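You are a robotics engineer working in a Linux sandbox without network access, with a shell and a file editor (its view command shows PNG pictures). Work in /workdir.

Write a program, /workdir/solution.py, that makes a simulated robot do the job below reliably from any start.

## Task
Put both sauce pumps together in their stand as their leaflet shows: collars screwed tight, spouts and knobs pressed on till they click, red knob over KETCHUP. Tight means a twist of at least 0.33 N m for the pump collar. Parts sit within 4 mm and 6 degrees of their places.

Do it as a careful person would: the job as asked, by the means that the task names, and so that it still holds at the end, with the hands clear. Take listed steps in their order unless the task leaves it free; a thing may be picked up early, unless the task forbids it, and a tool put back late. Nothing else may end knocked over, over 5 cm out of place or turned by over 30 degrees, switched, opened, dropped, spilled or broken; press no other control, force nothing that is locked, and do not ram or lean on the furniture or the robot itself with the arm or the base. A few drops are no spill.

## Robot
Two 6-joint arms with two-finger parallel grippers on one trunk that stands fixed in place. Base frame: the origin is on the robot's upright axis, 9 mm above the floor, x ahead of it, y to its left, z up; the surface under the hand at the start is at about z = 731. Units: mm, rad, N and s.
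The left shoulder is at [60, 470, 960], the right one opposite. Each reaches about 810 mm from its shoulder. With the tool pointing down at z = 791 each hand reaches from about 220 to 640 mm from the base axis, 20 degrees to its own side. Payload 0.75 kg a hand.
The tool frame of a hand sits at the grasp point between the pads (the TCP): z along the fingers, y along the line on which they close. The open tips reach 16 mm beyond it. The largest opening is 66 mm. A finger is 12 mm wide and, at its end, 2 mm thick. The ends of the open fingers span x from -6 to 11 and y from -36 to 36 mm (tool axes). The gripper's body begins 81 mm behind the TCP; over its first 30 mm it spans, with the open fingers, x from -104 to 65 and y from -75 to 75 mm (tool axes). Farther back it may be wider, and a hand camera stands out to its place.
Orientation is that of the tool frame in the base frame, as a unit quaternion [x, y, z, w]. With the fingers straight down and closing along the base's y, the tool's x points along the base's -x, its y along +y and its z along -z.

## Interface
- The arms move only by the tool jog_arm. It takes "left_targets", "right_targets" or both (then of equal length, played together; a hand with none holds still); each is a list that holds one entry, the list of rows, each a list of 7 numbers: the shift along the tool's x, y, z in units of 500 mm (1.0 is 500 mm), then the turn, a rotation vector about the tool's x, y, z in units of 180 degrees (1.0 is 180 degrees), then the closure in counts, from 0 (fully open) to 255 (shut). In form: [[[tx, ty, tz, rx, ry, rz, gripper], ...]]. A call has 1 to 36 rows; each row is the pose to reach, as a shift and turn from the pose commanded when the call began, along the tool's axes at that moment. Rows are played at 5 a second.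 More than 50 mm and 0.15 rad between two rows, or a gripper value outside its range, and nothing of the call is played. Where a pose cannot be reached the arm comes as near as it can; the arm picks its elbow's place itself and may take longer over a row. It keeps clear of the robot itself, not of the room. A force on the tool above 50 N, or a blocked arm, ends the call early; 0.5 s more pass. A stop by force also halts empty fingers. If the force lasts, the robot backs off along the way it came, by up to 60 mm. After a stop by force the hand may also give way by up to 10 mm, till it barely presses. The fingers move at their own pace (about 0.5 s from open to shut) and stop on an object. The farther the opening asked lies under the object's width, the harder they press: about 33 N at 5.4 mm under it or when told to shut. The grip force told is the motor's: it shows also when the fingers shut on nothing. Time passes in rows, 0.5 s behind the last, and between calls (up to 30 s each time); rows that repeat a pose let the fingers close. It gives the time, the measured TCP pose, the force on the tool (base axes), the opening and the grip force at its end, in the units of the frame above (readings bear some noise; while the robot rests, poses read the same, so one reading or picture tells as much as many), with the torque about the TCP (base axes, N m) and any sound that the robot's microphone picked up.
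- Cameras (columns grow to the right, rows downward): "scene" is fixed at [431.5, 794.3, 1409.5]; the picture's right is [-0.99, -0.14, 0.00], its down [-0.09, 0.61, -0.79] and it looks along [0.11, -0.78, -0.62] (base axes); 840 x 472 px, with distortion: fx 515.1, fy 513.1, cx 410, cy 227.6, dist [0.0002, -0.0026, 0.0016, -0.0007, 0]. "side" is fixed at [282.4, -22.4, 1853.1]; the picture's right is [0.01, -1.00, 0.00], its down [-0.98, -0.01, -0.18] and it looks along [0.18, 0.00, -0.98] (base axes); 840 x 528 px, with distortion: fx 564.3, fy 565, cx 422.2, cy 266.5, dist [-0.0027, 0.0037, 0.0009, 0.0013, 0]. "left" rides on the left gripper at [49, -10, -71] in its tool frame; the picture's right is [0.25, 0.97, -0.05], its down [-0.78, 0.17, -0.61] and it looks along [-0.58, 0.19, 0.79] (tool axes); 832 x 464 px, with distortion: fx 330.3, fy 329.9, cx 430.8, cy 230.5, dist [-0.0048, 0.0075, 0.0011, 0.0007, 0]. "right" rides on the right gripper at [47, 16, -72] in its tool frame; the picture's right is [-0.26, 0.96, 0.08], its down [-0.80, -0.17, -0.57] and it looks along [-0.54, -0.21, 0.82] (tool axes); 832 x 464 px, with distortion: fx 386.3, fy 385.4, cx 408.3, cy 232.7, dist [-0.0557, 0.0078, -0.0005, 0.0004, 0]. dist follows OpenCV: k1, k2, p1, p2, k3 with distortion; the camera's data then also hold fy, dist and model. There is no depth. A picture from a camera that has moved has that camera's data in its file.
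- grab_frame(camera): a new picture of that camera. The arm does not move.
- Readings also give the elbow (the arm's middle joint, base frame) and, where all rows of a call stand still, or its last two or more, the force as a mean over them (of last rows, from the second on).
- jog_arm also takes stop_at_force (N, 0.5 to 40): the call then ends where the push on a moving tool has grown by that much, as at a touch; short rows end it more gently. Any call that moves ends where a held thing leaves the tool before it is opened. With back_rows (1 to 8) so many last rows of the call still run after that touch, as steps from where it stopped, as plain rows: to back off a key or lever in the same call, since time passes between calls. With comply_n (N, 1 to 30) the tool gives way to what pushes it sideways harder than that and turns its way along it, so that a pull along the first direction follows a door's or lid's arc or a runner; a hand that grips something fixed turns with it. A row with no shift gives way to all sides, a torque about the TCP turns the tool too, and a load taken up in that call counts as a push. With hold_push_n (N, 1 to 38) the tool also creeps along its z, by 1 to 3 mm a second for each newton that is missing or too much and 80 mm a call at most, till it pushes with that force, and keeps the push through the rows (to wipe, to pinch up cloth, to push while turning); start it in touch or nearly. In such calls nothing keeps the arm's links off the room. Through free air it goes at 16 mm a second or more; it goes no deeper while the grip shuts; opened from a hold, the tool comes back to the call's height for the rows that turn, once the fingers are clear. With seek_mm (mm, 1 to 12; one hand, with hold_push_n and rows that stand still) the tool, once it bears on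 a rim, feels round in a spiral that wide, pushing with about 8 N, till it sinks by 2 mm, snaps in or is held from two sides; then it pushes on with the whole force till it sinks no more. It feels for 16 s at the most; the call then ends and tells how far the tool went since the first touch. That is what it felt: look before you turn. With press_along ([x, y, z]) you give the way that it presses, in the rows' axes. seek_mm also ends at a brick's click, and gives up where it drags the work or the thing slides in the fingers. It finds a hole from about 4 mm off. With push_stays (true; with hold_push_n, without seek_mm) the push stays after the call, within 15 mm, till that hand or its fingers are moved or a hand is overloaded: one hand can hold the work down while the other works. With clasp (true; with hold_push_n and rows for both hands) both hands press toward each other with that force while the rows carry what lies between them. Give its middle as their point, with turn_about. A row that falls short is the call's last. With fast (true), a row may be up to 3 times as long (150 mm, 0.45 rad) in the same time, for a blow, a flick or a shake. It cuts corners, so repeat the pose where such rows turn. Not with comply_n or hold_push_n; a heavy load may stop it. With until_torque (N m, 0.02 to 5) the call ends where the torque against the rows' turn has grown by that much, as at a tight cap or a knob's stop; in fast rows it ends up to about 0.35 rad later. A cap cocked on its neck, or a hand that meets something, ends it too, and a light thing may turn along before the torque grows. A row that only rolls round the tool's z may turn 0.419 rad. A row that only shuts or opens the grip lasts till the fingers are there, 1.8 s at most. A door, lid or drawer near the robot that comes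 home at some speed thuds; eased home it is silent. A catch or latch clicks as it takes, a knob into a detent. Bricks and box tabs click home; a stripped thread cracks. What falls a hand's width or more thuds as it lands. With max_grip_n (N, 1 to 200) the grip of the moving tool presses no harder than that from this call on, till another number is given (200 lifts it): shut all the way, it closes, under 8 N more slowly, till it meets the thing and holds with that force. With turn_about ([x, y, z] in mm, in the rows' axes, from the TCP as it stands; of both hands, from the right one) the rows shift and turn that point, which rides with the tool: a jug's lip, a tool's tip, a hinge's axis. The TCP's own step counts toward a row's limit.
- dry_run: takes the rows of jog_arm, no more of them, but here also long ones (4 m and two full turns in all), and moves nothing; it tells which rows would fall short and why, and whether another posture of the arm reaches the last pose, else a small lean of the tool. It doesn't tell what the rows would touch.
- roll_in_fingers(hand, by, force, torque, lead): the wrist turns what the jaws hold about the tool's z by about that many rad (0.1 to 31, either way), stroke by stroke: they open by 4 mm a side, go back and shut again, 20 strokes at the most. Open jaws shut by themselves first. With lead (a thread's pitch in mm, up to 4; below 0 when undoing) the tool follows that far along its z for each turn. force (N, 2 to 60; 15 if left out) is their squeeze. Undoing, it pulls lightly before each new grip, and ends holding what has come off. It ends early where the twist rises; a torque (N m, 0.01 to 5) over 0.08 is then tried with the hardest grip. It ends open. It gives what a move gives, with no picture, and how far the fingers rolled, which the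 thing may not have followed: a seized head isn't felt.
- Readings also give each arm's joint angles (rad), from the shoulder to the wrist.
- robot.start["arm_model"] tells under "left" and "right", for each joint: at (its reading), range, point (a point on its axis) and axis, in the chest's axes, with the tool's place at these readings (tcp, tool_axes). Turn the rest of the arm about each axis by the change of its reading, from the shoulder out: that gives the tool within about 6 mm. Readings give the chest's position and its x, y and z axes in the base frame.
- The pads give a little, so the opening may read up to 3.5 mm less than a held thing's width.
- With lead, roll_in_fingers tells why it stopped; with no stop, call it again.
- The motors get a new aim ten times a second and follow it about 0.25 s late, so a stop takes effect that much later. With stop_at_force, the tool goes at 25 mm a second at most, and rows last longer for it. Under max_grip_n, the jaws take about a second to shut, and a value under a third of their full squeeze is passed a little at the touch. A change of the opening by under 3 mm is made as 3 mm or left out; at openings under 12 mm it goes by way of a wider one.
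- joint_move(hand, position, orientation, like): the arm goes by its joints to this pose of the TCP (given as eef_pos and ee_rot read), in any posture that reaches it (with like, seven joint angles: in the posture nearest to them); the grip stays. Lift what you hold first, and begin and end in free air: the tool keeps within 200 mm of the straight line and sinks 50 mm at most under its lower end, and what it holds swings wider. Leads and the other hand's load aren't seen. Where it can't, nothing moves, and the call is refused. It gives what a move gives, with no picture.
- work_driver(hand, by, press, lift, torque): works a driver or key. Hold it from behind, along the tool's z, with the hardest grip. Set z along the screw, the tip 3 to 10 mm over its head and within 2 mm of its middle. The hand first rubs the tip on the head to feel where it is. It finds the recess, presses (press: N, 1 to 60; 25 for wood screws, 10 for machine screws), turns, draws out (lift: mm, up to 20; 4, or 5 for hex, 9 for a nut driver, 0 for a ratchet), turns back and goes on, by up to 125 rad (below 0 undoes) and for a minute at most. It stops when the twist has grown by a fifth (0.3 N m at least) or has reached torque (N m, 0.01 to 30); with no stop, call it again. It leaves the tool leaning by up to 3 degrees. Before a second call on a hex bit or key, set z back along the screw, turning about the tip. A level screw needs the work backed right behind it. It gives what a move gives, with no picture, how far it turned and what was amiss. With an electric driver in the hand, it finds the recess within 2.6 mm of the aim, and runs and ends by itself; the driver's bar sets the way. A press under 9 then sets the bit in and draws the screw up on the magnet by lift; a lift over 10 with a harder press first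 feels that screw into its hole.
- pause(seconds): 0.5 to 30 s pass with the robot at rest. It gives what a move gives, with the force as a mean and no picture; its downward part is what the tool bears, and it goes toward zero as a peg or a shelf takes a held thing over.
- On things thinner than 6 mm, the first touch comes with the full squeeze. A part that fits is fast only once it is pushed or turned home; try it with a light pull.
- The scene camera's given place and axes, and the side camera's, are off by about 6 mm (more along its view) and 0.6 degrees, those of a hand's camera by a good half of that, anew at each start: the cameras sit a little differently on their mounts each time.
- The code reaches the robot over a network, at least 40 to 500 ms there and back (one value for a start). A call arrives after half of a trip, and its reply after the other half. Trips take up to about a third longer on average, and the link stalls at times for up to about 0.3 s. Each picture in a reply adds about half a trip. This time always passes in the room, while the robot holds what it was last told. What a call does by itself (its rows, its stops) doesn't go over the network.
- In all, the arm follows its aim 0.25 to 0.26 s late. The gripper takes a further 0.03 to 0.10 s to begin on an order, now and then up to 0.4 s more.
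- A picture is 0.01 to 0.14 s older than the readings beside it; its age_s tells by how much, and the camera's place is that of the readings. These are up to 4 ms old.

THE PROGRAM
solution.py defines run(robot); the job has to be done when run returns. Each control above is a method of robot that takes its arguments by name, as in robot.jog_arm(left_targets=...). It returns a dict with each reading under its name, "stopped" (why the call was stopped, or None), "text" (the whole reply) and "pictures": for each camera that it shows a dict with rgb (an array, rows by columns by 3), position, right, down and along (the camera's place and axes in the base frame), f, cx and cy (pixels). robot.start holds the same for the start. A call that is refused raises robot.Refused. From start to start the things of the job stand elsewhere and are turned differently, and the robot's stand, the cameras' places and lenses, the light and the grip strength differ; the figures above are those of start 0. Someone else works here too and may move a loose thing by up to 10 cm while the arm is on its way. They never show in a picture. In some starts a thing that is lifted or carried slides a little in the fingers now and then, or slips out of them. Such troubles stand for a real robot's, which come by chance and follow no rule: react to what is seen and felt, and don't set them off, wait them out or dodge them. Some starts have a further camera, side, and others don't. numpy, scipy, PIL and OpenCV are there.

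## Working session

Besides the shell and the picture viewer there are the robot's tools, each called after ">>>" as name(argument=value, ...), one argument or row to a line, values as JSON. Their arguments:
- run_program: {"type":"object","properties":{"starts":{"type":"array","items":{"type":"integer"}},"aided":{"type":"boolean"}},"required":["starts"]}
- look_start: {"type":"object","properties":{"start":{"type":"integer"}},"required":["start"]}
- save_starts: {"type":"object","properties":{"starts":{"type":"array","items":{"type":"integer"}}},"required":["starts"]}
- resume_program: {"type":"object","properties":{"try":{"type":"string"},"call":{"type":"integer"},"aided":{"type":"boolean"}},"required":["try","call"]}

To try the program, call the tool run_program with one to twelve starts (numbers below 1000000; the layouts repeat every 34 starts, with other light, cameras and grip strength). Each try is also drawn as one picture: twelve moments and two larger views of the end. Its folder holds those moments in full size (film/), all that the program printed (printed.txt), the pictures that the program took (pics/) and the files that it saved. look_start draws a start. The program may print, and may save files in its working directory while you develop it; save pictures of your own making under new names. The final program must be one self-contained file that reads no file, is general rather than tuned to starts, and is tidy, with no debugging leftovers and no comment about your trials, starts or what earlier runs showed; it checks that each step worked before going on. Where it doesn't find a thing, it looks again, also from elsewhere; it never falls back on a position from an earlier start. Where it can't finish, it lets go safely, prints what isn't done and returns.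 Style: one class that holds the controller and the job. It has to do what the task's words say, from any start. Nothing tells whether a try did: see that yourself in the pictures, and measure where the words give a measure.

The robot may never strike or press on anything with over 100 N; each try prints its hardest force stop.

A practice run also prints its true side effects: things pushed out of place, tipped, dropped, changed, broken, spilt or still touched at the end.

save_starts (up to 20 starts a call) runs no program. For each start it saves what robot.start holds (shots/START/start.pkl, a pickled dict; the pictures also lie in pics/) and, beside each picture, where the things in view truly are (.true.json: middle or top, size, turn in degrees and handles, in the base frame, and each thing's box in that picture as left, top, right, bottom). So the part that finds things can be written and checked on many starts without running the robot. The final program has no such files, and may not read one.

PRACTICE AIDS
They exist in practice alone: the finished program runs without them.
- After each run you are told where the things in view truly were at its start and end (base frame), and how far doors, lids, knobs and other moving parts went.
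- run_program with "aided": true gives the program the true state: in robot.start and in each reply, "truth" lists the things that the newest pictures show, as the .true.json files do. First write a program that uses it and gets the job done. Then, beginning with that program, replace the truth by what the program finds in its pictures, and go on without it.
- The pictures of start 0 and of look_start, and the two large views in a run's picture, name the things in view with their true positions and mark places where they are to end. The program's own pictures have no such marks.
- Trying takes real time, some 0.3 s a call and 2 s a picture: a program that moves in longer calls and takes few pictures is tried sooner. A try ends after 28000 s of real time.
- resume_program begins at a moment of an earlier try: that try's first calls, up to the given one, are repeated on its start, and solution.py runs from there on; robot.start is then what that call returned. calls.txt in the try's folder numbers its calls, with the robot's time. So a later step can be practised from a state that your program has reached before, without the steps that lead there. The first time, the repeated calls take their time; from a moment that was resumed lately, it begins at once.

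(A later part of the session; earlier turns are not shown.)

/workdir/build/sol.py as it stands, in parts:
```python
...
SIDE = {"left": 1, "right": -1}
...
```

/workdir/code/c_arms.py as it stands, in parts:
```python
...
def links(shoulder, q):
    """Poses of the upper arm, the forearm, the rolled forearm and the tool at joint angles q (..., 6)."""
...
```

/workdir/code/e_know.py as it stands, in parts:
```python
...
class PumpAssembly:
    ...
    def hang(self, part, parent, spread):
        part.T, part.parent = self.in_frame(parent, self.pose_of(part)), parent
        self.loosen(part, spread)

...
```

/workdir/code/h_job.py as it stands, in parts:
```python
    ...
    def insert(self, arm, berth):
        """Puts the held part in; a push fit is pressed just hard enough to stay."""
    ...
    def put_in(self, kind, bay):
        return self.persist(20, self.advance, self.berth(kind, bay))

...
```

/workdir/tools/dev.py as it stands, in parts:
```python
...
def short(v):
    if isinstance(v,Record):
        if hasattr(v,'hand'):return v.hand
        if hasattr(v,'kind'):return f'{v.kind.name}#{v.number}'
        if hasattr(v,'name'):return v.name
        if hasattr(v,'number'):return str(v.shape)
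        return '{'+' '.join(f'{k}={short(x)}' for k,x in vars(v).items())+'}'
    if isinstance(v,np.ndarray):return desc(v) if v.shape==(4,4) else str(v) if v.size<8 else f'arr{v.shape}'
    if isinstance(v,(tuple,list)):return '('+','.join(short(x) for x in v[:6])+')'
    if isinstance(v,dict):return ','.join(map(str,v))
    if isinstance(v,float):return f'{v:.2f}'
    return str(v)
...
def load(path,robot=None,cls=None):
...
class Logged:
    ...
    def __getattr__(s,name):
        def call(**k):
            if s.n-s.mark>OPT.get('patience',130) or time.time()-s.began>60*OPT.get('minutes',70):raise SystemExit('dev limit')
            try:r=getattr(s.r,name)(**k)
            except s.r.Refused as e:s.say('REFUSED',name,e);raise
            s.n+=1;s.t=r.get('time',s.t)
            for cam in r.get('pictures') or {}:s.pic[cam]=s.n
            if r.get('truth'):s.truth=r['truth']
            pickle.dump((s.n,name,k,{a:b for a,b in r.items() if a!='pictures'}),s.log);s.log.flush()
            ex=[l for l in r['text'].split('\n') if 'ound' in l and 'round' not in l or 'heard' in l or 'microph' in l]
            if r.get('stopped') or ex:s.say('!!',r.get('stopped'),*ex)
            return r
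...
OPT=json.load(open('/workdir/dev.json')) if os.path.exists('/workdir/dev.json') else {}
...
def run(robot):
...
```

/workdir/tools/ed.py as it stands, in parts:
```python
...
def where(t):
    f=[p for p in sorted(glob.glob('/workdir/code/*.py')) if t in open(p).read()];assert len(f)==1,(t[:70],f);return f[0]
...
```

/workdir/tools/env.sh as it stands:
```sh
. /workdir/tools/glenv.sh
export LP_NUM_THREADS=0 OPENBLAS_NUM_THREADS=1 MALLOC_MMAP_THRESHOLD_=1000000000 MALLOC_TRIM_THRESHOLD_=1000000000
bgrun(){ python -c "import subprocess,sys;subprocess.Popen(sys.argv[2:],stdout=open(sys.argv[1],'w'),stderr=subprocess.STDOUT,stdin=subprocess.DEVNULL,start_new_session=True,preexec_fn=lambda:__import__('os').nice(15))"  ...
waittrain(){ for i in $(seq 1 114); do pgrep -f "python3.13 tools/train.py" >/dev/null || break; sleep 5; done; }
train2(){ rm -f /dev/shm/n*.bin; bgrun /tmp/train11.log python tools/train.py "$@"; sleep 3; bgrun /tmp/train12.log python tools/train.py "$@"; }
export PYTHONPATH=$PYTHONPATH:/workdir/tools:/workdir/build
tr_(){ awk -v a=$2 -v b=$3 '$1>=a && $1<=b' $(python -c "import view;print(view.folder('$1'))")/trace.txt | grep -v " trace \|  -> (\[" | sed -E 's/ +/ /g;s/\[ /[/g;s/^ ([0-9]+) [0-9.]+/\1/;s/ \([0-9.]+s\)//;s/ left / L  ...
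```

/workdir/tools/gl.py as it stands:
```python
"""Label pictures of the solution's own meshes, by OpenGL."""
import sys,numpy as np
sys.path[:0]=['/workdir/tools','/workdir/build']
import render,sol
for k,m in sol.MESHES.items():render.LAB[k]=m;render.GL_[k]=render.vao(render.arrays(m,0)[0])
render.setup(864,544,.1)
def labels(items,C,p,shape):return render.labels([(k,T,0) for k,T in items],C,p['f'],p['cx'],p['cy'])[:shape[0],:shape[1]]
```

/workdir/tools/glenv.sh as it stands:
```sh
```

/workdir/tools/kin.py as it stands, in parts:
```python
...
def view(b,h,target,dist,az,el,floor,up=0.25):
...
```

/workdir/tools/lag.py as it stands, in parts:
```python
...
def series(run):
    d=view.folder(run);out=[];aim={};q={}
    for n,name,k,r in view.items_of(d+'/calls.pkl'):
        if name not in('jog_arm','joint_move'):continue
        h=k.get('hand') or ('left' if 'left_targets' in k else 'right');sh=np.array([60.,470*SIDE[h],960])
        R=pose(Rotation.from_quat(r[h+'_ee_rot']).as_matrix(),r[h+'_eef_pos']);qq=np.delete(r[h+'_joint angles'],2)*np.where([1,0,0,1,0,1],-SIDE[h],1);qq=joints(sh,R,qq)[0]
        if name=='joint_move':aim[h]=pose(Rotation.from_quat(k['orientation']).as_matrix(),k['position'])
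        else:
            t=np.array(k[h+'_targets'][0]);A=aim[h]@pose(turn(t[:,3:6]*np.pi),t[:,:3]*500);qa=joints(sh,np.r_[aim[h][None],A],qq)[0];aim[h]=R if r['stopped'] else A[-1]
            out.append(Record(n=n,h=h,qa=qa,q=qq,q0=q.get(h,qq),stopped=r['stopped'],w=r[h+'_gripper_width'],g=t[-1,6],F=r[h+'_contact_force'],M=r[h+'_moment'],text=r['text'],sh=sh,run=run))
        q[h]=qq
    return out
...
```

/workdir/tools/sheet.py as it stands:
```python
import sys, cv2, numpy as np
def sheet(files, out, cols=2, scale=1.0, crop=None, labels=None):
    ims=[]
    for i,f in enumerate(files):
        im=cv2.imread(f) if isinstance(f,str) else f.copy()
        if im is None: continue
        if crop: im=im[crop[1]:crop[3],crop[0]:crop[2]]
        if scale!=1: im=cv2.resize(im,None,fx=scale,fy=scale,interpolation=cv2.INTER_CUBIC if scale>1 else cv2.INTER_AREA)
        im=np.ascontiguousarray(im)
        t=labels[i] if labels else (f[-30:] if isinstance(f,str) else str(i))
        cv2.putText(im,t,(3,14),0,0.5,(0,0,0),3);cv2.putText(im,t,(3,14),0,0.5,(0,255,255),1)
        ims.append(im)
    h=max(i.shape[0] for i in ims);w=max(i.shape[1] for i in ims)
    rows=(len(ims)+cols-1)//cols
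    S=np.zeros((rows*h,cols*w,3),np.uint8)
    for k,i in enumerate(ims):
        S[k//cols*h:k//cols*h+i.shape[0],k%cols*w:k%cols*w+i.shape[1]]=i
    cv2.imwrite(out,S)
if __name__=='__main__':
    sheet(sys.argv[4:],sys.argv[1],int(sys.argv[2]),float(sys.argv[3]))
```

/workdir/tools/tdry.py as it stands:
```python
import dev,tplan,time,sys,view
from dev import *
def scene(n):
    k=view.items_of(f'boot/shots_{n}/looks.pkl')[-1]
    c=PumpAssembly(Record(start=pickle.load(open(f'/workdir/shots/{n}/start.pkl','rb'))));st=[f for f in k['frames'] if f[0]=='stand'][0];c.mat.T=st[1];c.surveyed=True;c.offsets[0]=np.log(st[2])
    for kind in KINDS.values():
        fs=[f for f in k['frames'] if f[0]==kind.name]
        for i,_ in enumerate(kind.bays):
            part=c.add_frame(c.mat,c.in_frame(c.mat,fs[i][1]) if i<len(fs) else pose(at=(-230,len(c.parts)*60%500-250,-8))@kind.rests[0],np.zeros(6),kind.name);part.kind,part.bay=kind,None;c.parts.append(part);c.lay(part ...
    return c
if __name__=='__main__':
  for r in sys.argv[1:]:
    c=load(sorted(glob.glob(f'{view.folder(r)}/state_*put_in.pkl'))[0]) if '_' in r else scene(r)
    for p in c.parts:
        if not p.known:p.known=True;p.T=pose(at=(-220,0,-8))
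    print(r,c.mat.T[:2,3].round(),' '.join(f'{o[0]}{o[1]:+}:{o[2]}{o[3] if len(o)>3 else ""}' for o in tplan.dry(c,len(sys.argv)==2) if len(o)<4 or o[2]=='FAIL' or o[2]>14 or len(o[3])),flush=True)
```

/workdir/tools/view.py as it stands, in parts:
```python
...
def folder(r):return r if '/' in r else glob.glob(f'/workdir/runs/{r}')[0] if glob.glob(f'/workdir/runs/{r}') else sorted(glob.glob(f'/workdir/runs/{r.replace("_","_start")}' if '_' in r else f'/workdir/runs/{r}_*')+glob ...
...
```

```bash
cd /workdir && . tools/env.sh && sed -i "s/return f'{v.kind.name}#{v.number}'/return f'{v.kind.name}#{getattr(v,\"number\",v.bay)}'/" tools/dev.py && cat > tools/mock.py <<'EOF'
"""python tools/mock.py RUN [P_TROUBLE]: runs the flow without physics or pictures, to catch errors; trace in /tmp/mock_startN"""
import dev,view,sys,random
from dev import *
d=view.folder(sys.argv[1]);p=float((sys.argv[2:]+[0])[0]);w='/tmp/mock_start'+d.split('_start')[1];os.makedirs(w,exist_ok=True);os.chdir(w);OPT['keep']=[];OPT['patience']=9999;random.seed(1)
class Fake:
    Refused=type('Refused',(Exception,),{});start={};t=0
    def reply(s,**more):
        r=dict(text='',stopped=None,time=s.t)
        for a in c.arms:
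            q=s.q[a.hand];T=links(a.shoulder,q)[3];h=a.hand
            r.update({h+'_eef_pos':T[:3,3],h+'_ee_rot':Rotation.from_matrix(T[:3,:3]).as_quat(),h+'_joint angles':np.insert(q*np.where([1,0,0,1,0,1],-SIDE[h],1),2,0),h+'_gripper_width':a.opening or (a.grasp if random.random()>p/4 else 0),h+'_contact_force':np.zeros(3),h+'_moment':np.array([0,0,.7*any(getattr(x,'turned',0)>17 and not x.home for x in c.parts)])})
        return {**r,**more}
    def jog_arm(s,**k):
        n=len(next(v for x,v in k.items() if 'targets' in x)[0]);assert 0<n<37;s.t+=n*.2+.7;return s.reply(stopped='blocked' if random.random()<p/4 else None,text='heard: snap'*s.hard)
    def joint_move(s,**k):return s.reply()
    def pause(s,**k):return s.reply()
F=Fake();F.hard=False
class Mock(Dev):
    def pictures(c,*n):F.t+=.7*len(n);return {x:0 for x in n}
    def take_in(c,pictures):
        for x in c.parts:x.fit=None if random.random()>p/3 else 0.
        return 1
    def fit(c,*a):return np.zeros((len(c.frames),2))
    def find(c,part,views):
        if part.kind.name in('ball','spring') and part.bay:return 0
        c.hang(part,c.mat,np.zeros(6))
        if not part.known:part.T=first[part.number]
        part.known=True;part.fit=.8;return .8
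    def drive(c,arm,path,push=None):
        F.q[arm.hand]=np.array(path[-1])-c.offsets[arm.slot];F.hard=push is not None and push[2]<-20;return super().drive(arm,path,push)
R=Logged(F);c=load(sorted(glob.glob(d+'/state_*put_in.pkl'))[0],R,Mock);F.q={a.hand:a.q for a in c.arms};first={x.number:x.T for x in c.parts}
c.run();print('calls',R.n,'time',round(F.t))
EOF
python tools/mock.py 018_4 & python tools/mock.py 018_3 .05 | sort | uniq -c; wait; python tools/tdry.py 018_4 018_20 018_3 018_7 | sed -E 's/sw[-+]1:[^ ]*//g'; for r in 4 20 3 7; do grep " find " runs/018_start$r/trace.txt | awk '{printf "%s:%s ", substr($4,1,3), $5}'; echo; done
```

```text
      1 Not done: jar, lid, barrel, spring, plunger, collar, knob, spout
     20 Trouble: the jar cannot be reached
      1 calls 5 time 52
018_4 [563. -48.] lid+1:9.0*   knob-1:5.5* spout-1:29.9*
018_20 [582. -89.] jar+1:8.0* lid+1:10.5*   knob-1:5.1*
018_3 [628. -20.] jar+1:FAIL[ 67. 226.  50.] lid+1:10.4* lid-1:11.1*   knob-1:5.9* spout+1:33.9*
018_7 [587. -10.] lid-1:10.1*   spout-1:10.0H
pan:0.83 gra:0.60 jar:0.83 jar:0.77 lid:0.84 lid:0.84 bar:0.80 bar:0.82 spo:0.54 spo:0.51 plu:0.69 plu:0.73 col:0.79 col:0.72 spr:0.73 spr:0.85 kno:0.65 kno:0.81 bal:0.85 bal:0.56 
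pan:0.87 gra:0.80 jar:0.78 jar:0.79 lid:0.84 lid:0.79 bar:0.75 bar:0.79 spo:0.38 spo:0.33 plu:0.69 plu:0.71 col:0.69 col:0.77 spr:0.75 spr:0.58 kno:0.78 kno:0.83 bal:0.79 bal:0.71 
pan:0.83 gra:0.82 jar:0.39 jar:0.72 lid:0.88 lid:0.77 bar:0.84 bar:0.70 spo:0.43 spo:0.33 plu:0.53 plu:0.00 col:0.84 col:0.59 spr:0.82 spr:0.63 kno:0.68 kno:0.82 bal:0.73 bal:0.60 
pan:0.82 gra:0.68 jar:0.80 jar:0.79 lid:0.84 lid:0.75 bar:0.78 bar:0.80 spo:0.00 spo:0.30 plu:0.63 plu:0.47 col:0.76 col:0.74 spr:0.73 spr:0.00 kno:0.78 kno:0.82 bal:0.47 bal:0.69 Traceback (most recent call last):
  File "/workdir/tools/mock.py", line 32, in <module>
    c.run();print('calls',R.n,'time',round(F.t))
    ~~~~~^^
  File "/workdir/build/sol.py", line 1745, in run
    left = list(itertools.dropwhile(lambda step: ready and self.put_in(*step), self.steps()))
  File "/workdir/build/sol.py", line 1745, in <lambda>
    left = list(itertools.dropwhile(lambda step: ready and self.put_in(*step), self.steps()))
                                                           ~~~~~~~~~~~^^^^^^^
  File "/workdir/tools/dev.py", line 78, in g
    try:r=f(c,*a,**k)
          ~^^^^^^^^^^
  File "/workdir/build/sol.py", line 1741, in put_in
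    return self.persist(20, self.advance, self.berth(kind, bay))
           ~~~~~~~~~~~~^^^^^^^^^^^^^^^^^^^^^^^^^^^^^^^^^^^^^^^^^
  File "/workdir/tools/dev.py", line 56, in persist
    def persist(c,times,step,*a):return True if step==c.survey and c.surveyed else super().persist(times,step,*a)
                                                                                   ~~~~~~~~~~~~~~~^^^^^^^^^^^^^^^
  File "/workdir/build/sol.py", line 1728, in persist
    if step(*arguments):
       ~~~~^^^^^^^^^^^^
  File "/workdir/build/sol.py", line 1702, in advance
    self.insert(arm, berth)
    ~~~~~~~~~~~^^^^^^^^^^^^
  File "/workdir/tools/dev.py", line 78, in g
    try:r=f(c,*a,**k)
          ~^^^^^^^^^^
  File "/workdir/build/sol.py", line 1529, in insert
    self.press(arm, shifted(self.pose_of(arm.tool), way), (7, 12, 17) if kind.name == "plunger" else (4, 8))
    ~~~~~~~~~~^^^^^^^^^^^^^^^^^^^^^^^^^^^^^^^^^^^^^^^^^^^^^^^^^^^^^^^^^^^^^^^^^^^^^^^^^^^^^^^^^^^^^^^^^^^^^^
  File "/workdir/tools/dev.py", line 78, in g
    try:r=f(c,*a,**k)
          ~^^^^^^^^^^
  File "/workdir/build/sol.py", line 1573, in press
    self.glide(arm, shifted(home, height() * Z), push=0 * Z)
    ~~~~~~~~~~^^^^^^^^^^^^^^^^^^^^^^^^^^^^^^^^^^^^^^^^^^^^^^
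  File "/workdir/tools/dev.py", line 78, in g
    try:r=f(c,*a,**k)
          ~^^^^^^^^^^
  File "/workdir/build/sol.py", line 1073, in glide
    self.drive(arm, self.trace(arm, nudged(here, np.outer(eased(span(here, T) / pace), gap(here, T)))), push)
    ~~~~~~~~~~^^^^^^^^^^^^^^^^^^^^^^^^^^^^^^^^^^^^^^^^^^^^^^^^^^^^^^^^^^^^^^^^^^^^^^^^^^^^^^^^^^^^^^^^^^^^^^^
  File "/workdir/tools/mock.py", line 30, in drive
    F.q[arm.hand]=np.array(path[-1])-c.offsets[arm.slot];F.hard=push is not None and push[2]<-20;return super().drive(arm,path,push)
                                                                                                        ~~~~~~~~~~~~~^^^^^^^^^^^^^^^
  File "/workdir/build/sol.py", line 1053, in drive
    self.play(arm, links(arm.shoulder, np.r_[aims, aims[-1:]])[3])
    ~~~~~~~~~^^^^^^^^^^^^^^^^^^^^^^^^^^^^^^^^^^^^^^^^^^^^^^^^^^^^^
  File "/workdir/build/sol.py", line 1031, in play
    reply = self.robot.jog_arm(**{f"{arm.hand}_targets": [targets.tolist()]}, max_grip_n=arm.squeeze)
  File "/workdir/tools/dev.py", line 42, in call
    try:r=getattr(s.r,name)(**k)
          ~~~~~~~~~~~~~~~~~^^^^^
  File "/workdir/tools/mock.py", line 14, in jog_arm
    n=len(next(v for x,v in k.items() if 'targets' in x)[0]);assert 0<n<37;s.t+=n*.2+.7;return s.reply(stopped='blocked' if random.random()<p/4 else None,text='heard: snap'*s.hard)
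                                                                                                                                                               ~~~~~~~~~~~~~^~~~~~~
TypeError: can't multiply sequence by non-int of type 'numpy.bool'
```

```bash
cd /workdir && . tools/env.sh && sed -i "s/F.hard=push is not None and push\[2\]<-20/F.hard=bool(push is not None and push[2]<-20)/" tools/mock.py && python tools/view.py 018_3 7-13 mode=ol scale=.8 cols=2
```

```text
(no output)
```

View /workdir/v/a.png

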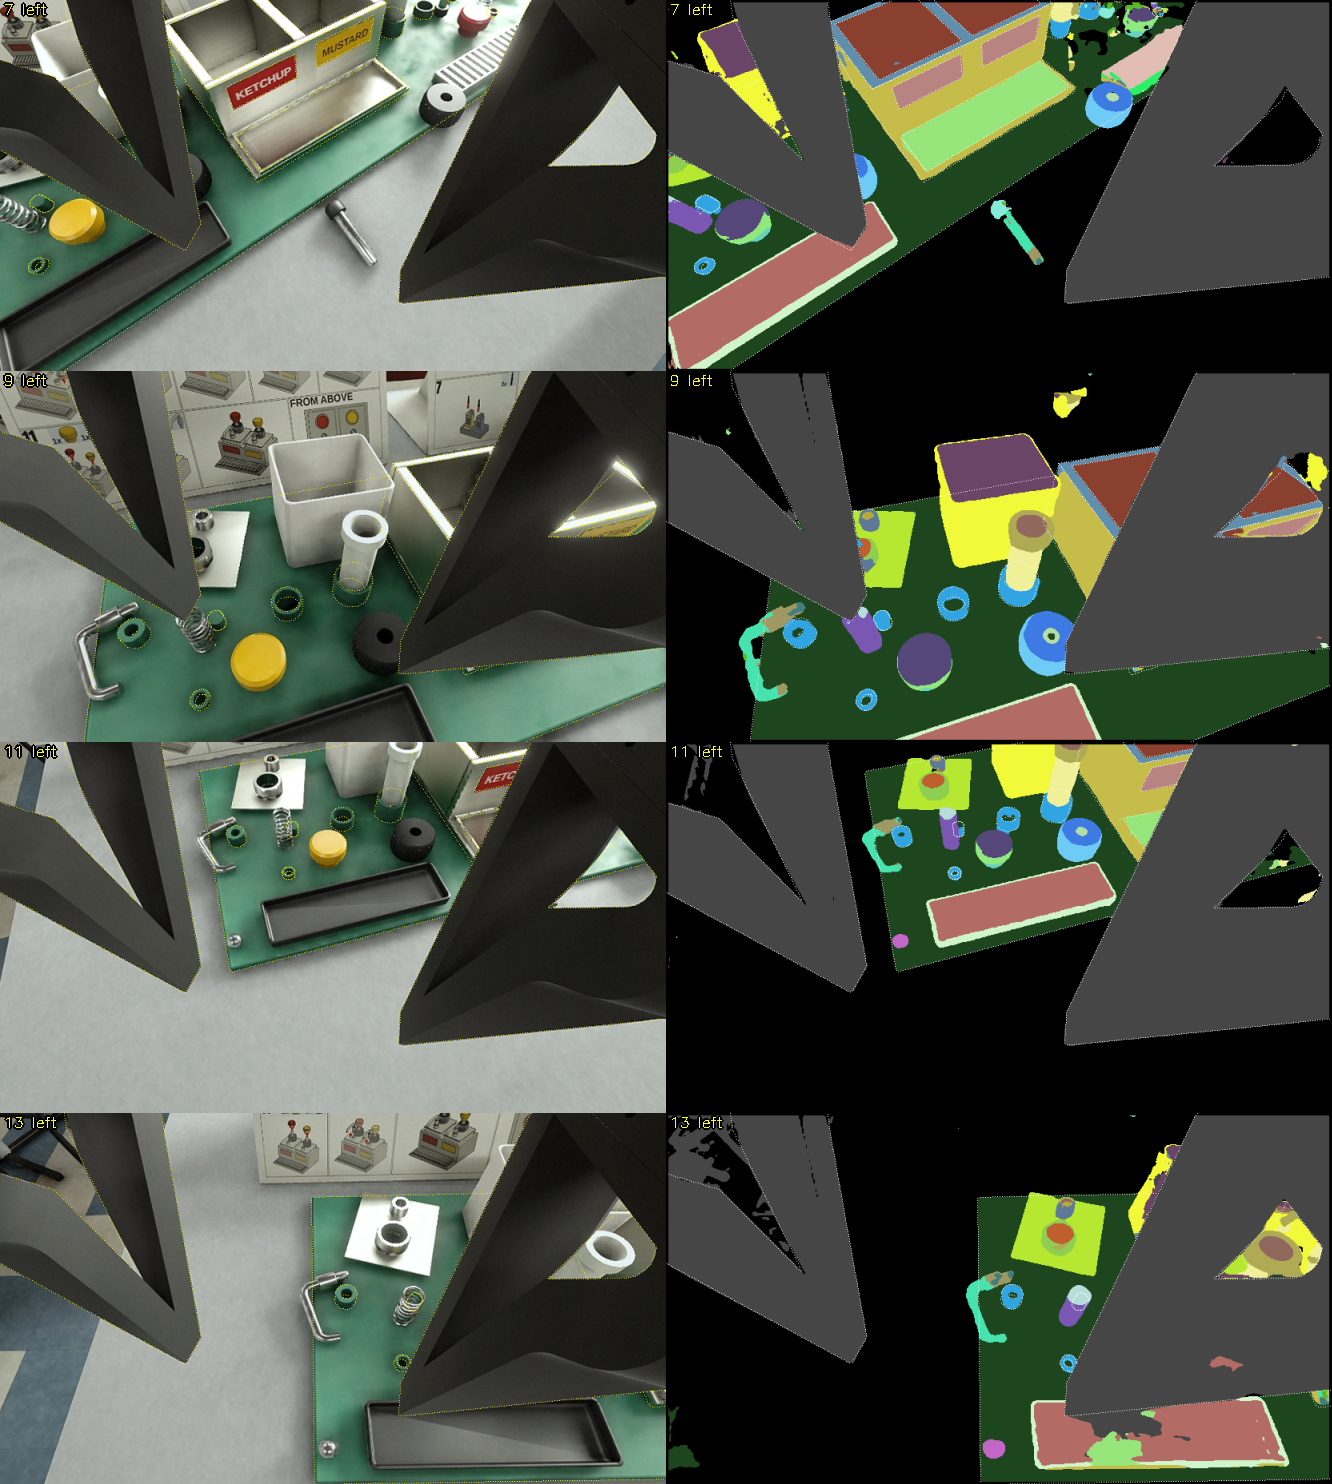

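```bash
cd /workdir && cat tools/label.py tools/clean.py tools/boot.py; ls data data/real | head -60 | tr '\n' ' '; du -sh data
```

```text
"""python tools/label.py NET FOLDER... : looks.pkl -> data/real/*.npy (rgb+label, upright) and *.idx"""
import sys,os,pickle,glob,numpy as np,cv2
sys.path[:0]=['/workdir/tools','/workdir/build']
import gl,train,view
from sol import *
from sheet import sheet
W=train.views(np.load(f'/workdir/data/{sys.argv[1]}.npy'));os.makedirs('/workdir/data/real',exist_ok=True);rng=np.random.default_rng(0)
def grow(m,r):return cv2.distanceTransform((~m).astype('u1'),cv2.DIST_L2,3)<=r
DARK=[L.pan,L.pan_in,L.collar,L.collar_top,L.collar_in,L.piston,L.well,L.neck_in,L.socket_in,L.bore,L.grate,L.jar_in]
CHROME=[L.tube,L.hub,L.plug,L.rod,L.neck,L.socket,L.ball,L.spring,L.spring_end,L.socket_in,L.piston,L.grate_side]
def make(bgr,k):
    p,C=k['pic'],k['C'];sh=bgr.shape[:2];hand=k['name'] in HANDS;rgb=np.ascontiguousarray(bgr[...,::-1]);qt=round(np.arctan2(p['right'][2],-p['down'][2])/(90*DEG))
    z=np.rot90(train.logits(W,np.ascontiguousarray(np.rot90(rgb,qt))),-qt);z=cv2.resize(np.ascontiguousarray(z),sh[::-1]);net=z.argmax(2)
    items=[(f[0],scaled(f[1],f[2])) for f in k['frames'] if f[0]!='leaflets'];lab=gl.labels(items,C,p,sh);arms=[]
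    for h,(T,w,q) in k['tools'].items():
        up,fo,_,_=links(np.array([60.,470*SIDE[h],960]),q)
        if h!=k['name']:arms+=[('palm',T),('forearm',fo),('upper arm',up),('cam',T@pose(at=(55,0,-75)))]
    arm=gl.labels(items+arms,C,p,sh)==L.robot;near=grow(arm,45 if hand else 16)
    if hand:near[:,:170]|=lab[:,:170]<=L.holder;near[:,-170:]|=lab[:,-170:]<=L.holder
    s=cv2.GaussianBlur(rgb,(0,0),1.2).astype('f');grey=(np.ptp(s,axis=2)<10+.22*s.max(2))&(s.max(2)<135);own=np.take_along_axis(z,lab[...,None].astype(int),2)[...,0];d=z[...,L.robot]-own
    out=lab.copy();green=(s[...,1]>s[...,0]*1.1+2);ground=(lab==L.mat)|(lab==L.holder);dark=np.isin(lab,DARK);body=grow(arm&(lab!=L.robot),45 if hand else 16);free=(lab!=L.robot)&(body|~grow(lab==L.robot,2.5))
    out[free&body&grey&(lab>L.robot)&(net!=lab)&(arm|(d>-3))]=255
    if not k.get('complete'):out[grow(grow(~grow(~(ground&~green),1.5),1.5),3)&(lab<=L.holder)]=255
    out[free&body&ground&~green]=255
    out[free&(near|(lab==0))&grey&~green&(d>np.where(lab==0,0,np.where(dark,4,1)))&(body|~dark)]=L.robot
    out[free&arm&grey&~green&~dark&((lab<=L.holder)|(d>-2))]=L.robot
    out[(lab==0)&grey&((~grow(lab==L.robot,12)&~(arm&(out==L.robot)))|(d>0)&~arm)]=254
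    out[~free&(lab>0)&(lab!=L.robot)&grow((out==L.robot)&free,3)]=255
    stand=[f for f in k['frames'] if f[0]=='stand'][0];Cs=inverse(stand[1])@C;yy,xx=np.mgrid[:sh[0],:sh[1]];ray=np.dstack([(xx-p['cx'])/p['f'],(yy-p['cy'])/p['f'],xx*0+1])@Cs[:3,:3].T
    t=-Cs[2,3]/np.minimum(ray[...,2],-.01);land=Cs[:2,3]+ray[...,:2]*t[...,None];table=(np.abs(land+(70,0))<(220,490)).all(2)
    if k.get('missing'):
        ls=sum((list(KINDS[m].labels)+CHROME*(m in('spout','plunger','spring','ball','grate')) for m in k['missing']),[]);out[grow(np.isin(net,ls)&table&~grow(lab>L.robot,3),5 if hand else 3)&(lab<=L.holder)]=255
    for f in k.get('doubt',[]):
        P=apply(inverse(C)@scaled(f[1],f[2]),MESHES[f[0]].middle)
        m=gl.labels([(f[0],scaled(f[1],f[2]))],C,p,sh)>0;out[grow(m,min(8*p['f']/max(P[2],50),40))&(out!=L.robot)]=255
    return np.ascontiguousarray(np.rot90(np.dstack([rgb,out]),qt)),np.rot90(net,qt)
def centres(lab,net):
    lab=lab*(lab!=254)
    imp=cv2.LUT(lab,train.IMP);k=np.ones((3,3),'u1');hi=cv2.dilate(lab,k);b=((hi!=cv2.erode(lab,k))&(hi<255))*cv2.dilate(imp,k)**2+((net!=lab)&(lab<255)&((net>3)|(lab>3)))*np.float32(.06)
    w=cv2.GaussianBlur(cv2.resize(b.astype('f'),None,fx=.125,fy=.125,interpolation=cv2.INTER_AREA),(0,0),5).astype(float)+.008;j=rng.choice(w.size,96,p=(w/w.sum()).ravel());return (np.c_[j%w.shape[1],j//w.shape[1]]*8+4).astype('i2'),w.mean()
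if __name__=='__main__':
  for d in sys.argv[2:]:
    K=view.items_of(d+('/clean.pkl' if os.path.exists(d+'/clean.pkl') else '/looks.pkl'));name=os.path.basename(d.rstrip('/'));idx=[]
    for f in glob.glob(f'/workdir/data/real/{name}-*.npy'):os.remove(f)
    for k in K:
        q,due=k['quality']
        if due>30 and q<(.33 if k['n']==0 else .25):continue
        a,net=make(view.image(d,k),k);c,w=centres(np.ascontiguousarray(a[...,3]),net);f=f"/workdir/data/real/{name}-{k['n']}-{k['name']}.npy";np.save(f,a);idx.append((f,c,w*k.get('weight',1)))
    pickle.dump(idx,open(f'/workdir/data/real/{name}.idx','wb'));print(name,len(idx),'of',len(K),end='; ',flush=True)
"""python tools/clean.py RUN... : looks.pkl -> clean.pkl (poses checked by the truth or in hindsight)"""
import sys,pickle,view,numpy as np
from sol import *
def mid(f):
    if f[0]=='spout':V=apply(scaled(f[1],f[2]),MESHES[f[0]].V);return (V.min(0)+V.max(0))/2 if 0 else apply(scaled(f[1],f[2]),MESHES[f[0]].middle)
    return apply(scaled(f[1],f[2]),MESHES[f[0]].middle)
def residuals(k):
    """frame number -> (distance, tilt difference) for parts that the truth lists"""
    P=[f for f in k['frames'] if f[0] in KINDS];pairs=[];lost=set()
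    for t in k.get('truth') or []:
        kind=t['name'].split()[-1];fs=[f for f in P if f[0]==kind]
        if kind not in KINDS:continue
        f=min(fs,key=lambda f:norm(mid(f)-t['centre']),default=None)
        if f is None or norm(mid(f)-t['centre'])>35:lost.add(kind)
        else:pairs.append((f,t))
    if len(pairs)<4:return {},lost
    A=np.array([mid(f) for f,t in pairs]);B=np.array([t['centre'] for f,t in pairs]);w=np.ones(len(A));c=A.mean(0)
    J=np.concatenate([np.c_[-skew(a-c),np.eye(3),(a-c)] for a in A])
    for s in(10,5,3,2,2):
        W=np.repeat(w,3);x=np.linalg.solve(J.T@(J*W[:,None])+np.diag([1e4]*3+[1e-3]*3+[1e4]),J.T@(W*(B-A).ravel()));r=B-A-(J@x).reshape(-1,3);w=1/(1+(norm(r)/s)**2)**2
    return {f[4]:(e,0 if f[0]=='ball' else abs(np.degrees(np.arccos(min(abs(f[1][2,2]),1)))-min(t['tilt'],180-t['tilt']))) for (f,t),e in zip(pairs,r)},lost
def root(k):return [f for f in k['frames'] if f[0]=='mat'][0]
if __name__=='__main__':
  for run in sys.argv[1:]:
    d=view.folder(run);K=view.items_of(d+'/looks.pkl');first=next((k for k in K if sum(f[0] in KINDS for f in k['frames'])>10),None)
    if first is None:continue
    for k in K:
        if not any(f[0] in KINDS for f in k['frames']):
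            r0,r1=root(first),root(k);k['frames']+=[(f[0],r1[1]@stretched(inverse(r0[1])@f[1],r1[2]/r0[2]),r1[2],None,f[4],False) for f in first['frames'] if f[0] in KINDS];k['early']=1
    later={};out=[];stat={};last=None
    for k in K[::-1]:
        res,lost=residuals(k);k['doubt']=[];miss=set(lost);R=inverse(root(k)[1]);P=[f for f in k['frames'] if f[0] in KINDS]
        for f in P:
            at=apply(R,mid(f));ok=f[3] is not None and f[3]>.42
            if f[4] in res:ok=norm(res[f[4]][0])<3.3 and res[f[4]][1]<5.5 or f[3] is not None and f[3]>.55
            elif not ok and not f[5]:ok=f[4] in later and norm(later[f[4]]-at)<2.5 or f[3] is None and f[4] not in later
            if ok and(f[3] is not None or f[4] in res) and not f[5]:later[f[4]]=at
            if not ok:
                k['doubt'].append(f);miss.add(f[0])
                if f[3] is not None:stat[f[0]]=stat.get(f[0],0)+1
        miss|={n for n,kind in KINDS.items() if sum(f[0]==n for f in P)<len(kind.bays)}
        k['missing']=list(miss);k['complete']=not miss;k['quality']=(1,100)
        if k.get('early') or any(f[0] in('lid','jar') and f[3] is not None for f in k['doubt']) or sum(f[3] is not None for f in k['doubt'])>2:continue
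        out.append(k)
    out=out[::-1]
    for k in out:k['weight']=1.5/sum(np.exp(-(span(k['C'],j['C'])/15)**2) for j in out if j['name']==k['name'] and abs(j['n']-k['n'])<120)
    out=[k for k in out if k['weight']>.25 or np.random.random()<k['weight']*4]
    for k in out:k['weight']=max(k['weight'],.25)
    pickle.Pickler;f=open(d+'/clean.pkl','wb');[pickle.dump(k,f) for k in out];f.close();print(run,len(out),'of',len(K),'doubts',stat)
"""Fits saved starts and exploration runs with the help of the truth -> boot/NAME/looks.pkl"""
import sys,os,pickle,time,json,glob,numpy as np,cv2
sys.path[:0]=['/workdir/tools','/workdir/build']
import gl
from sol import *
CHROME=[L.tube,L.hub,L.plug,L.rod,L.neck,L.socket,L.ball,L.spring,L.spring_end,L.socket_in,L.piston,L.grate_side]
np.set_printoptions(precision=1,suppress=True,linewidth=190)
S=json.load(open('/workdir/tools/scales.json'))
TRUE={'drip pan':('pan',90),'drip grate':('grate',90),'pump barrel':('barrel',0),'valve ball':('ball',0),'pump spring':('spring',0),'pump plunger':('plunger',0),'sauce jar':('jar',90),'pump lid':('lid',90),'pump collar':('collar',0),'pump spout':('spout',90)}
def find2(c,p,near):
    kind=p.kind;V=c.views;p.known=False
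    if kind.name not in('spout','plunger','spring','ball'):return c.find(p)
    sh=MESHES['m']=Record(**{**vars(kind.shape),'labels':kind.shape.labels*0+L.tube});p.shape='m';p.kind=Record(**{**vars(kind),'shape':sh,'labels':[L.tube]});c.views=[]
    items=[(x.shape,scaled(c.pose_of(x),c.size(x))) for x in c.frames if x.shape and x.known and x.shape!='finger']
    for v in V:
        r=gl.labels(items+[x[:2] for x in v.fingers],v.C,v.info['pic'],v.labels.shape);busy=cv2.dilate((r>L.holder).astype('u1'),np.ones((5,5),'u1'))>0
        lab=np.where(np.isin(v.labels,CHROME+[L.collar,L.collar_top]*(kind.name=='plunger')),L.tube,v.labels)
        if near is not None:
            P=apply(inverse(v.C),near);u=P[:2]/max(P[2],1)*v.focal+v.centre;yy,xx=np.ogrid[:lab.shape[0],:lab.shape[1]];busy|=np.hypot(xx-u[0],yy-u[1])>(sh.radius*1.5+15)*v.focal/max(P[2],50)
        c.views.append(Record(**{**vars(v),'labels':np.where(busy,BEYOND,lab).astype('u1')}))
    c.find(p);c.views=V;p.kind,p.shape=kind,kind.name;p.known=p.fit>.42
def process(src):
    n=int(src.split('start')[-1].split('/')[-1]);st=pickle.load(open(f'/workdir/shots/{n}/start.pkl','rb'));s=S[n%34]/1.04;truth={}
    for f in glob.glob(f'/workdir/shots/{n}/pics/*.true.json'):
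        for t in json.load(open(f))['things']:truth[t['name'],tuple(t['centre'])]=t
    s=[max(t['size']) for t in truth.values() if t['name']=='drip pan'][0]/200 if n>33 else s
    seq=[(0,k,st['pictures'][k],st) for k in('side','scene','left','right') if k in st['pictures']]
    if 'runs' in src:
        files=sorted(f for f in glob.glob(src+'/pics/*.json') if '/000_' not in f);pos={tuple(json.load(open(f))['position']):int(f.split('/')[-1][:3]) for f in files}
        seq+=[(pos[tuple(e['pic']['position'])],e['cam'],e['pic'],e['r']) for e in pickle.load(open(src+'/log.pkl','rb')) if e['cam'] in HANDS]
    c=PumpAssembly(Record(start=st));c.offsets[0]=np.log(s);c.P[0,0]=.002**2;P0=c.P.copy();c.find_stand(st['pictures']);P1=c.P.copy();c.P=P0
    for h in HANDS:sl=c.cameras[h].slot;c.P[sl,sl]=P1[sl,sl]
    if abs(c.stand.T[0,3]-580)>80:c.stand.T=pose(at=np.mean([t['centre'] for t in truth.values() if 'lid' in t['name']],0)-[65,0,12])
    for t in truth.values():
        if t['name'] not in TRUE:continue
        k,dy=TRUE[t['name']]
        if t['tilt']>1 and k!='ball':continue
        R=about(Z,(t['yaw']+dy)*DEG);p=c.add_frame(None,pose(R,np.array(t['centre'])-R@MESHES[k].middle*s),(.2,.2,.3,.35,.35,.35),k);p.kind,p.bay=KINDS[k],None;c.parts.append(p)
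    V=[]
    for num,cam,pic,r in seq:
        c.note(r);c.take_in({cam:pic});v=c.views[-1];v.info=dict(n=num,name=cam,pic={k:x for k,x in pic.items() if k!='rgb'},labels=cv2.imencode('.png',v.labels)[1],tools={a.hand:(c.pose_of(a.tool),float(a.width),c.angles(a)) for a in c.arms})
        v.C=c.pose_of(v.camera);v.fingers=[('finger',c.pose_of(f),1,None,f.number,True) for a in c.arms for f in a.fingers];V.append(v)
    for v in V:v.camera.T=c.in_frame(c.stand,v.C)
    c.views=V;found=[]
    for kind in sorted(KINDS.values(),key=lambda k:-k.shape.radius):
        for _ in range(len(kind.bays)-sum(p.kind is kind for p in c.parts)):
            p=c.add_frame(c.stand,np.eye(4),np.zeros(6),kind.name);p.kind,p.bay=kind,None;near=[t['centre'] for t in truth.values() if kind.name in t['name'] and all(norm(apply(scaled(c.pose_of(q),s),kind.shape.middle)-t['centre'])>15 for q in c.parts if q.kind is kind and q.known)];c.parts.append(p);find2(c,p,np.array(near[0]) if near and not _ else None);m=apply(scaled(c.pose_of(p),s),kind.shape.middle)
            d=[norm(m-t['centre']) for t in truth.values() if kind.name in t['name']];found.append(f'{kind.name}:{p.fit:.2f}'+(f'({min(d):.0f})' if d and min(d)<40 else ''))
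    cam=c.add_frame(None,np.eye(4),np.zeros(6));out='/workdir/boot/'+src.replace('/','_');os.makedirs(out,exist_ok=True)
    if not os.path.exists(out+'/pics'):os.symlink('/workdir/'+src+'/pics',out+'/pics')
    fs=[]
    with open(out+'/looks.pkl','wb') as f:
        for v in V:
            c.P[:]=0;cam.T=v.C;c.loosen(cam,(.2,.2,.2,1,1,1));v.camera=cam;m,due=c.fit([v],c.landmarks+c.parts).T;fs.append(m.sum()/(due.sum()+1))
            frames=[(x.shape,c.pose_of(x),c.size(x),m[x.number]/due[x.number] if due[x.number]>=12 else None,x.number,False) for x in c.frames if x.shape and x.known and x.shape!='finger']
            frames+=[(x[0],cam.T@inverse(v.C)@x[1],*x[2:]) for x in v.fingers];pickle.dump({**v.info,'C':cam.T,'quality':(fs[-1],due.sum()),'missing':[p.kind.name for p in c.parts if not p.known],'frames':frames},f)
    print(src,c.stand.T[:3,3],f'{np.degrees(heading(c.stand.T)):.1f}',(np.array(fs[:4])*100).round(),f'{np.median(fs):.2f}',*found,flush=True)
for a in sys.argv[1:]:process(a)
data: leaf_raw.npy n1.npy n2.npy n3.npy pano_raw.npy real syn_11_0.npy syn_11_1.npy syn_11_10.npy syn_11_11.npy syn_11_12.npy syn_11_13.npy syn_11_14.npy syn_11_15.npy syn_11_16.npy syn_11_2.npy syn_11_3.npy syn_11_4.npy syn_11_5.npy syn_11_6.npy syn_11_7.npy syn_11_8.npy syn_11_9.npy syn_12_0.npy syn_12_1.npy syn_12_10.npy syn_12_11.npy syn_12_12.npy syn_12_13.npy syn_12_14.npy syn_12_15.npy syn_12_16.npy syn_12_2.npy syn_12_3.npy syn_12_4.npy syn_12_5.npy syn_12_6.npy syn_12_7.npy syn_12_8.npy syn_12_9.npy  data/real: 015_start1-17-left.npy 015_start1-19-left.npy 015_start1-21-left.npy 015_start1-25-left.npy 015_start1-29-left.npy 015_start1-30-right.npy 015_start1-31-left.npy 015_start1-32-right.npy 015_start1.idx 015_start3-16-left.npy 015_start3-19-left.npy 015_start3-23-left.npy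 015_start3-24-left.npy 015_start3.idx 015_start4-101-right.npy 015_start4-105-right.npy 015_start4-111-right.npy 11G	data
```

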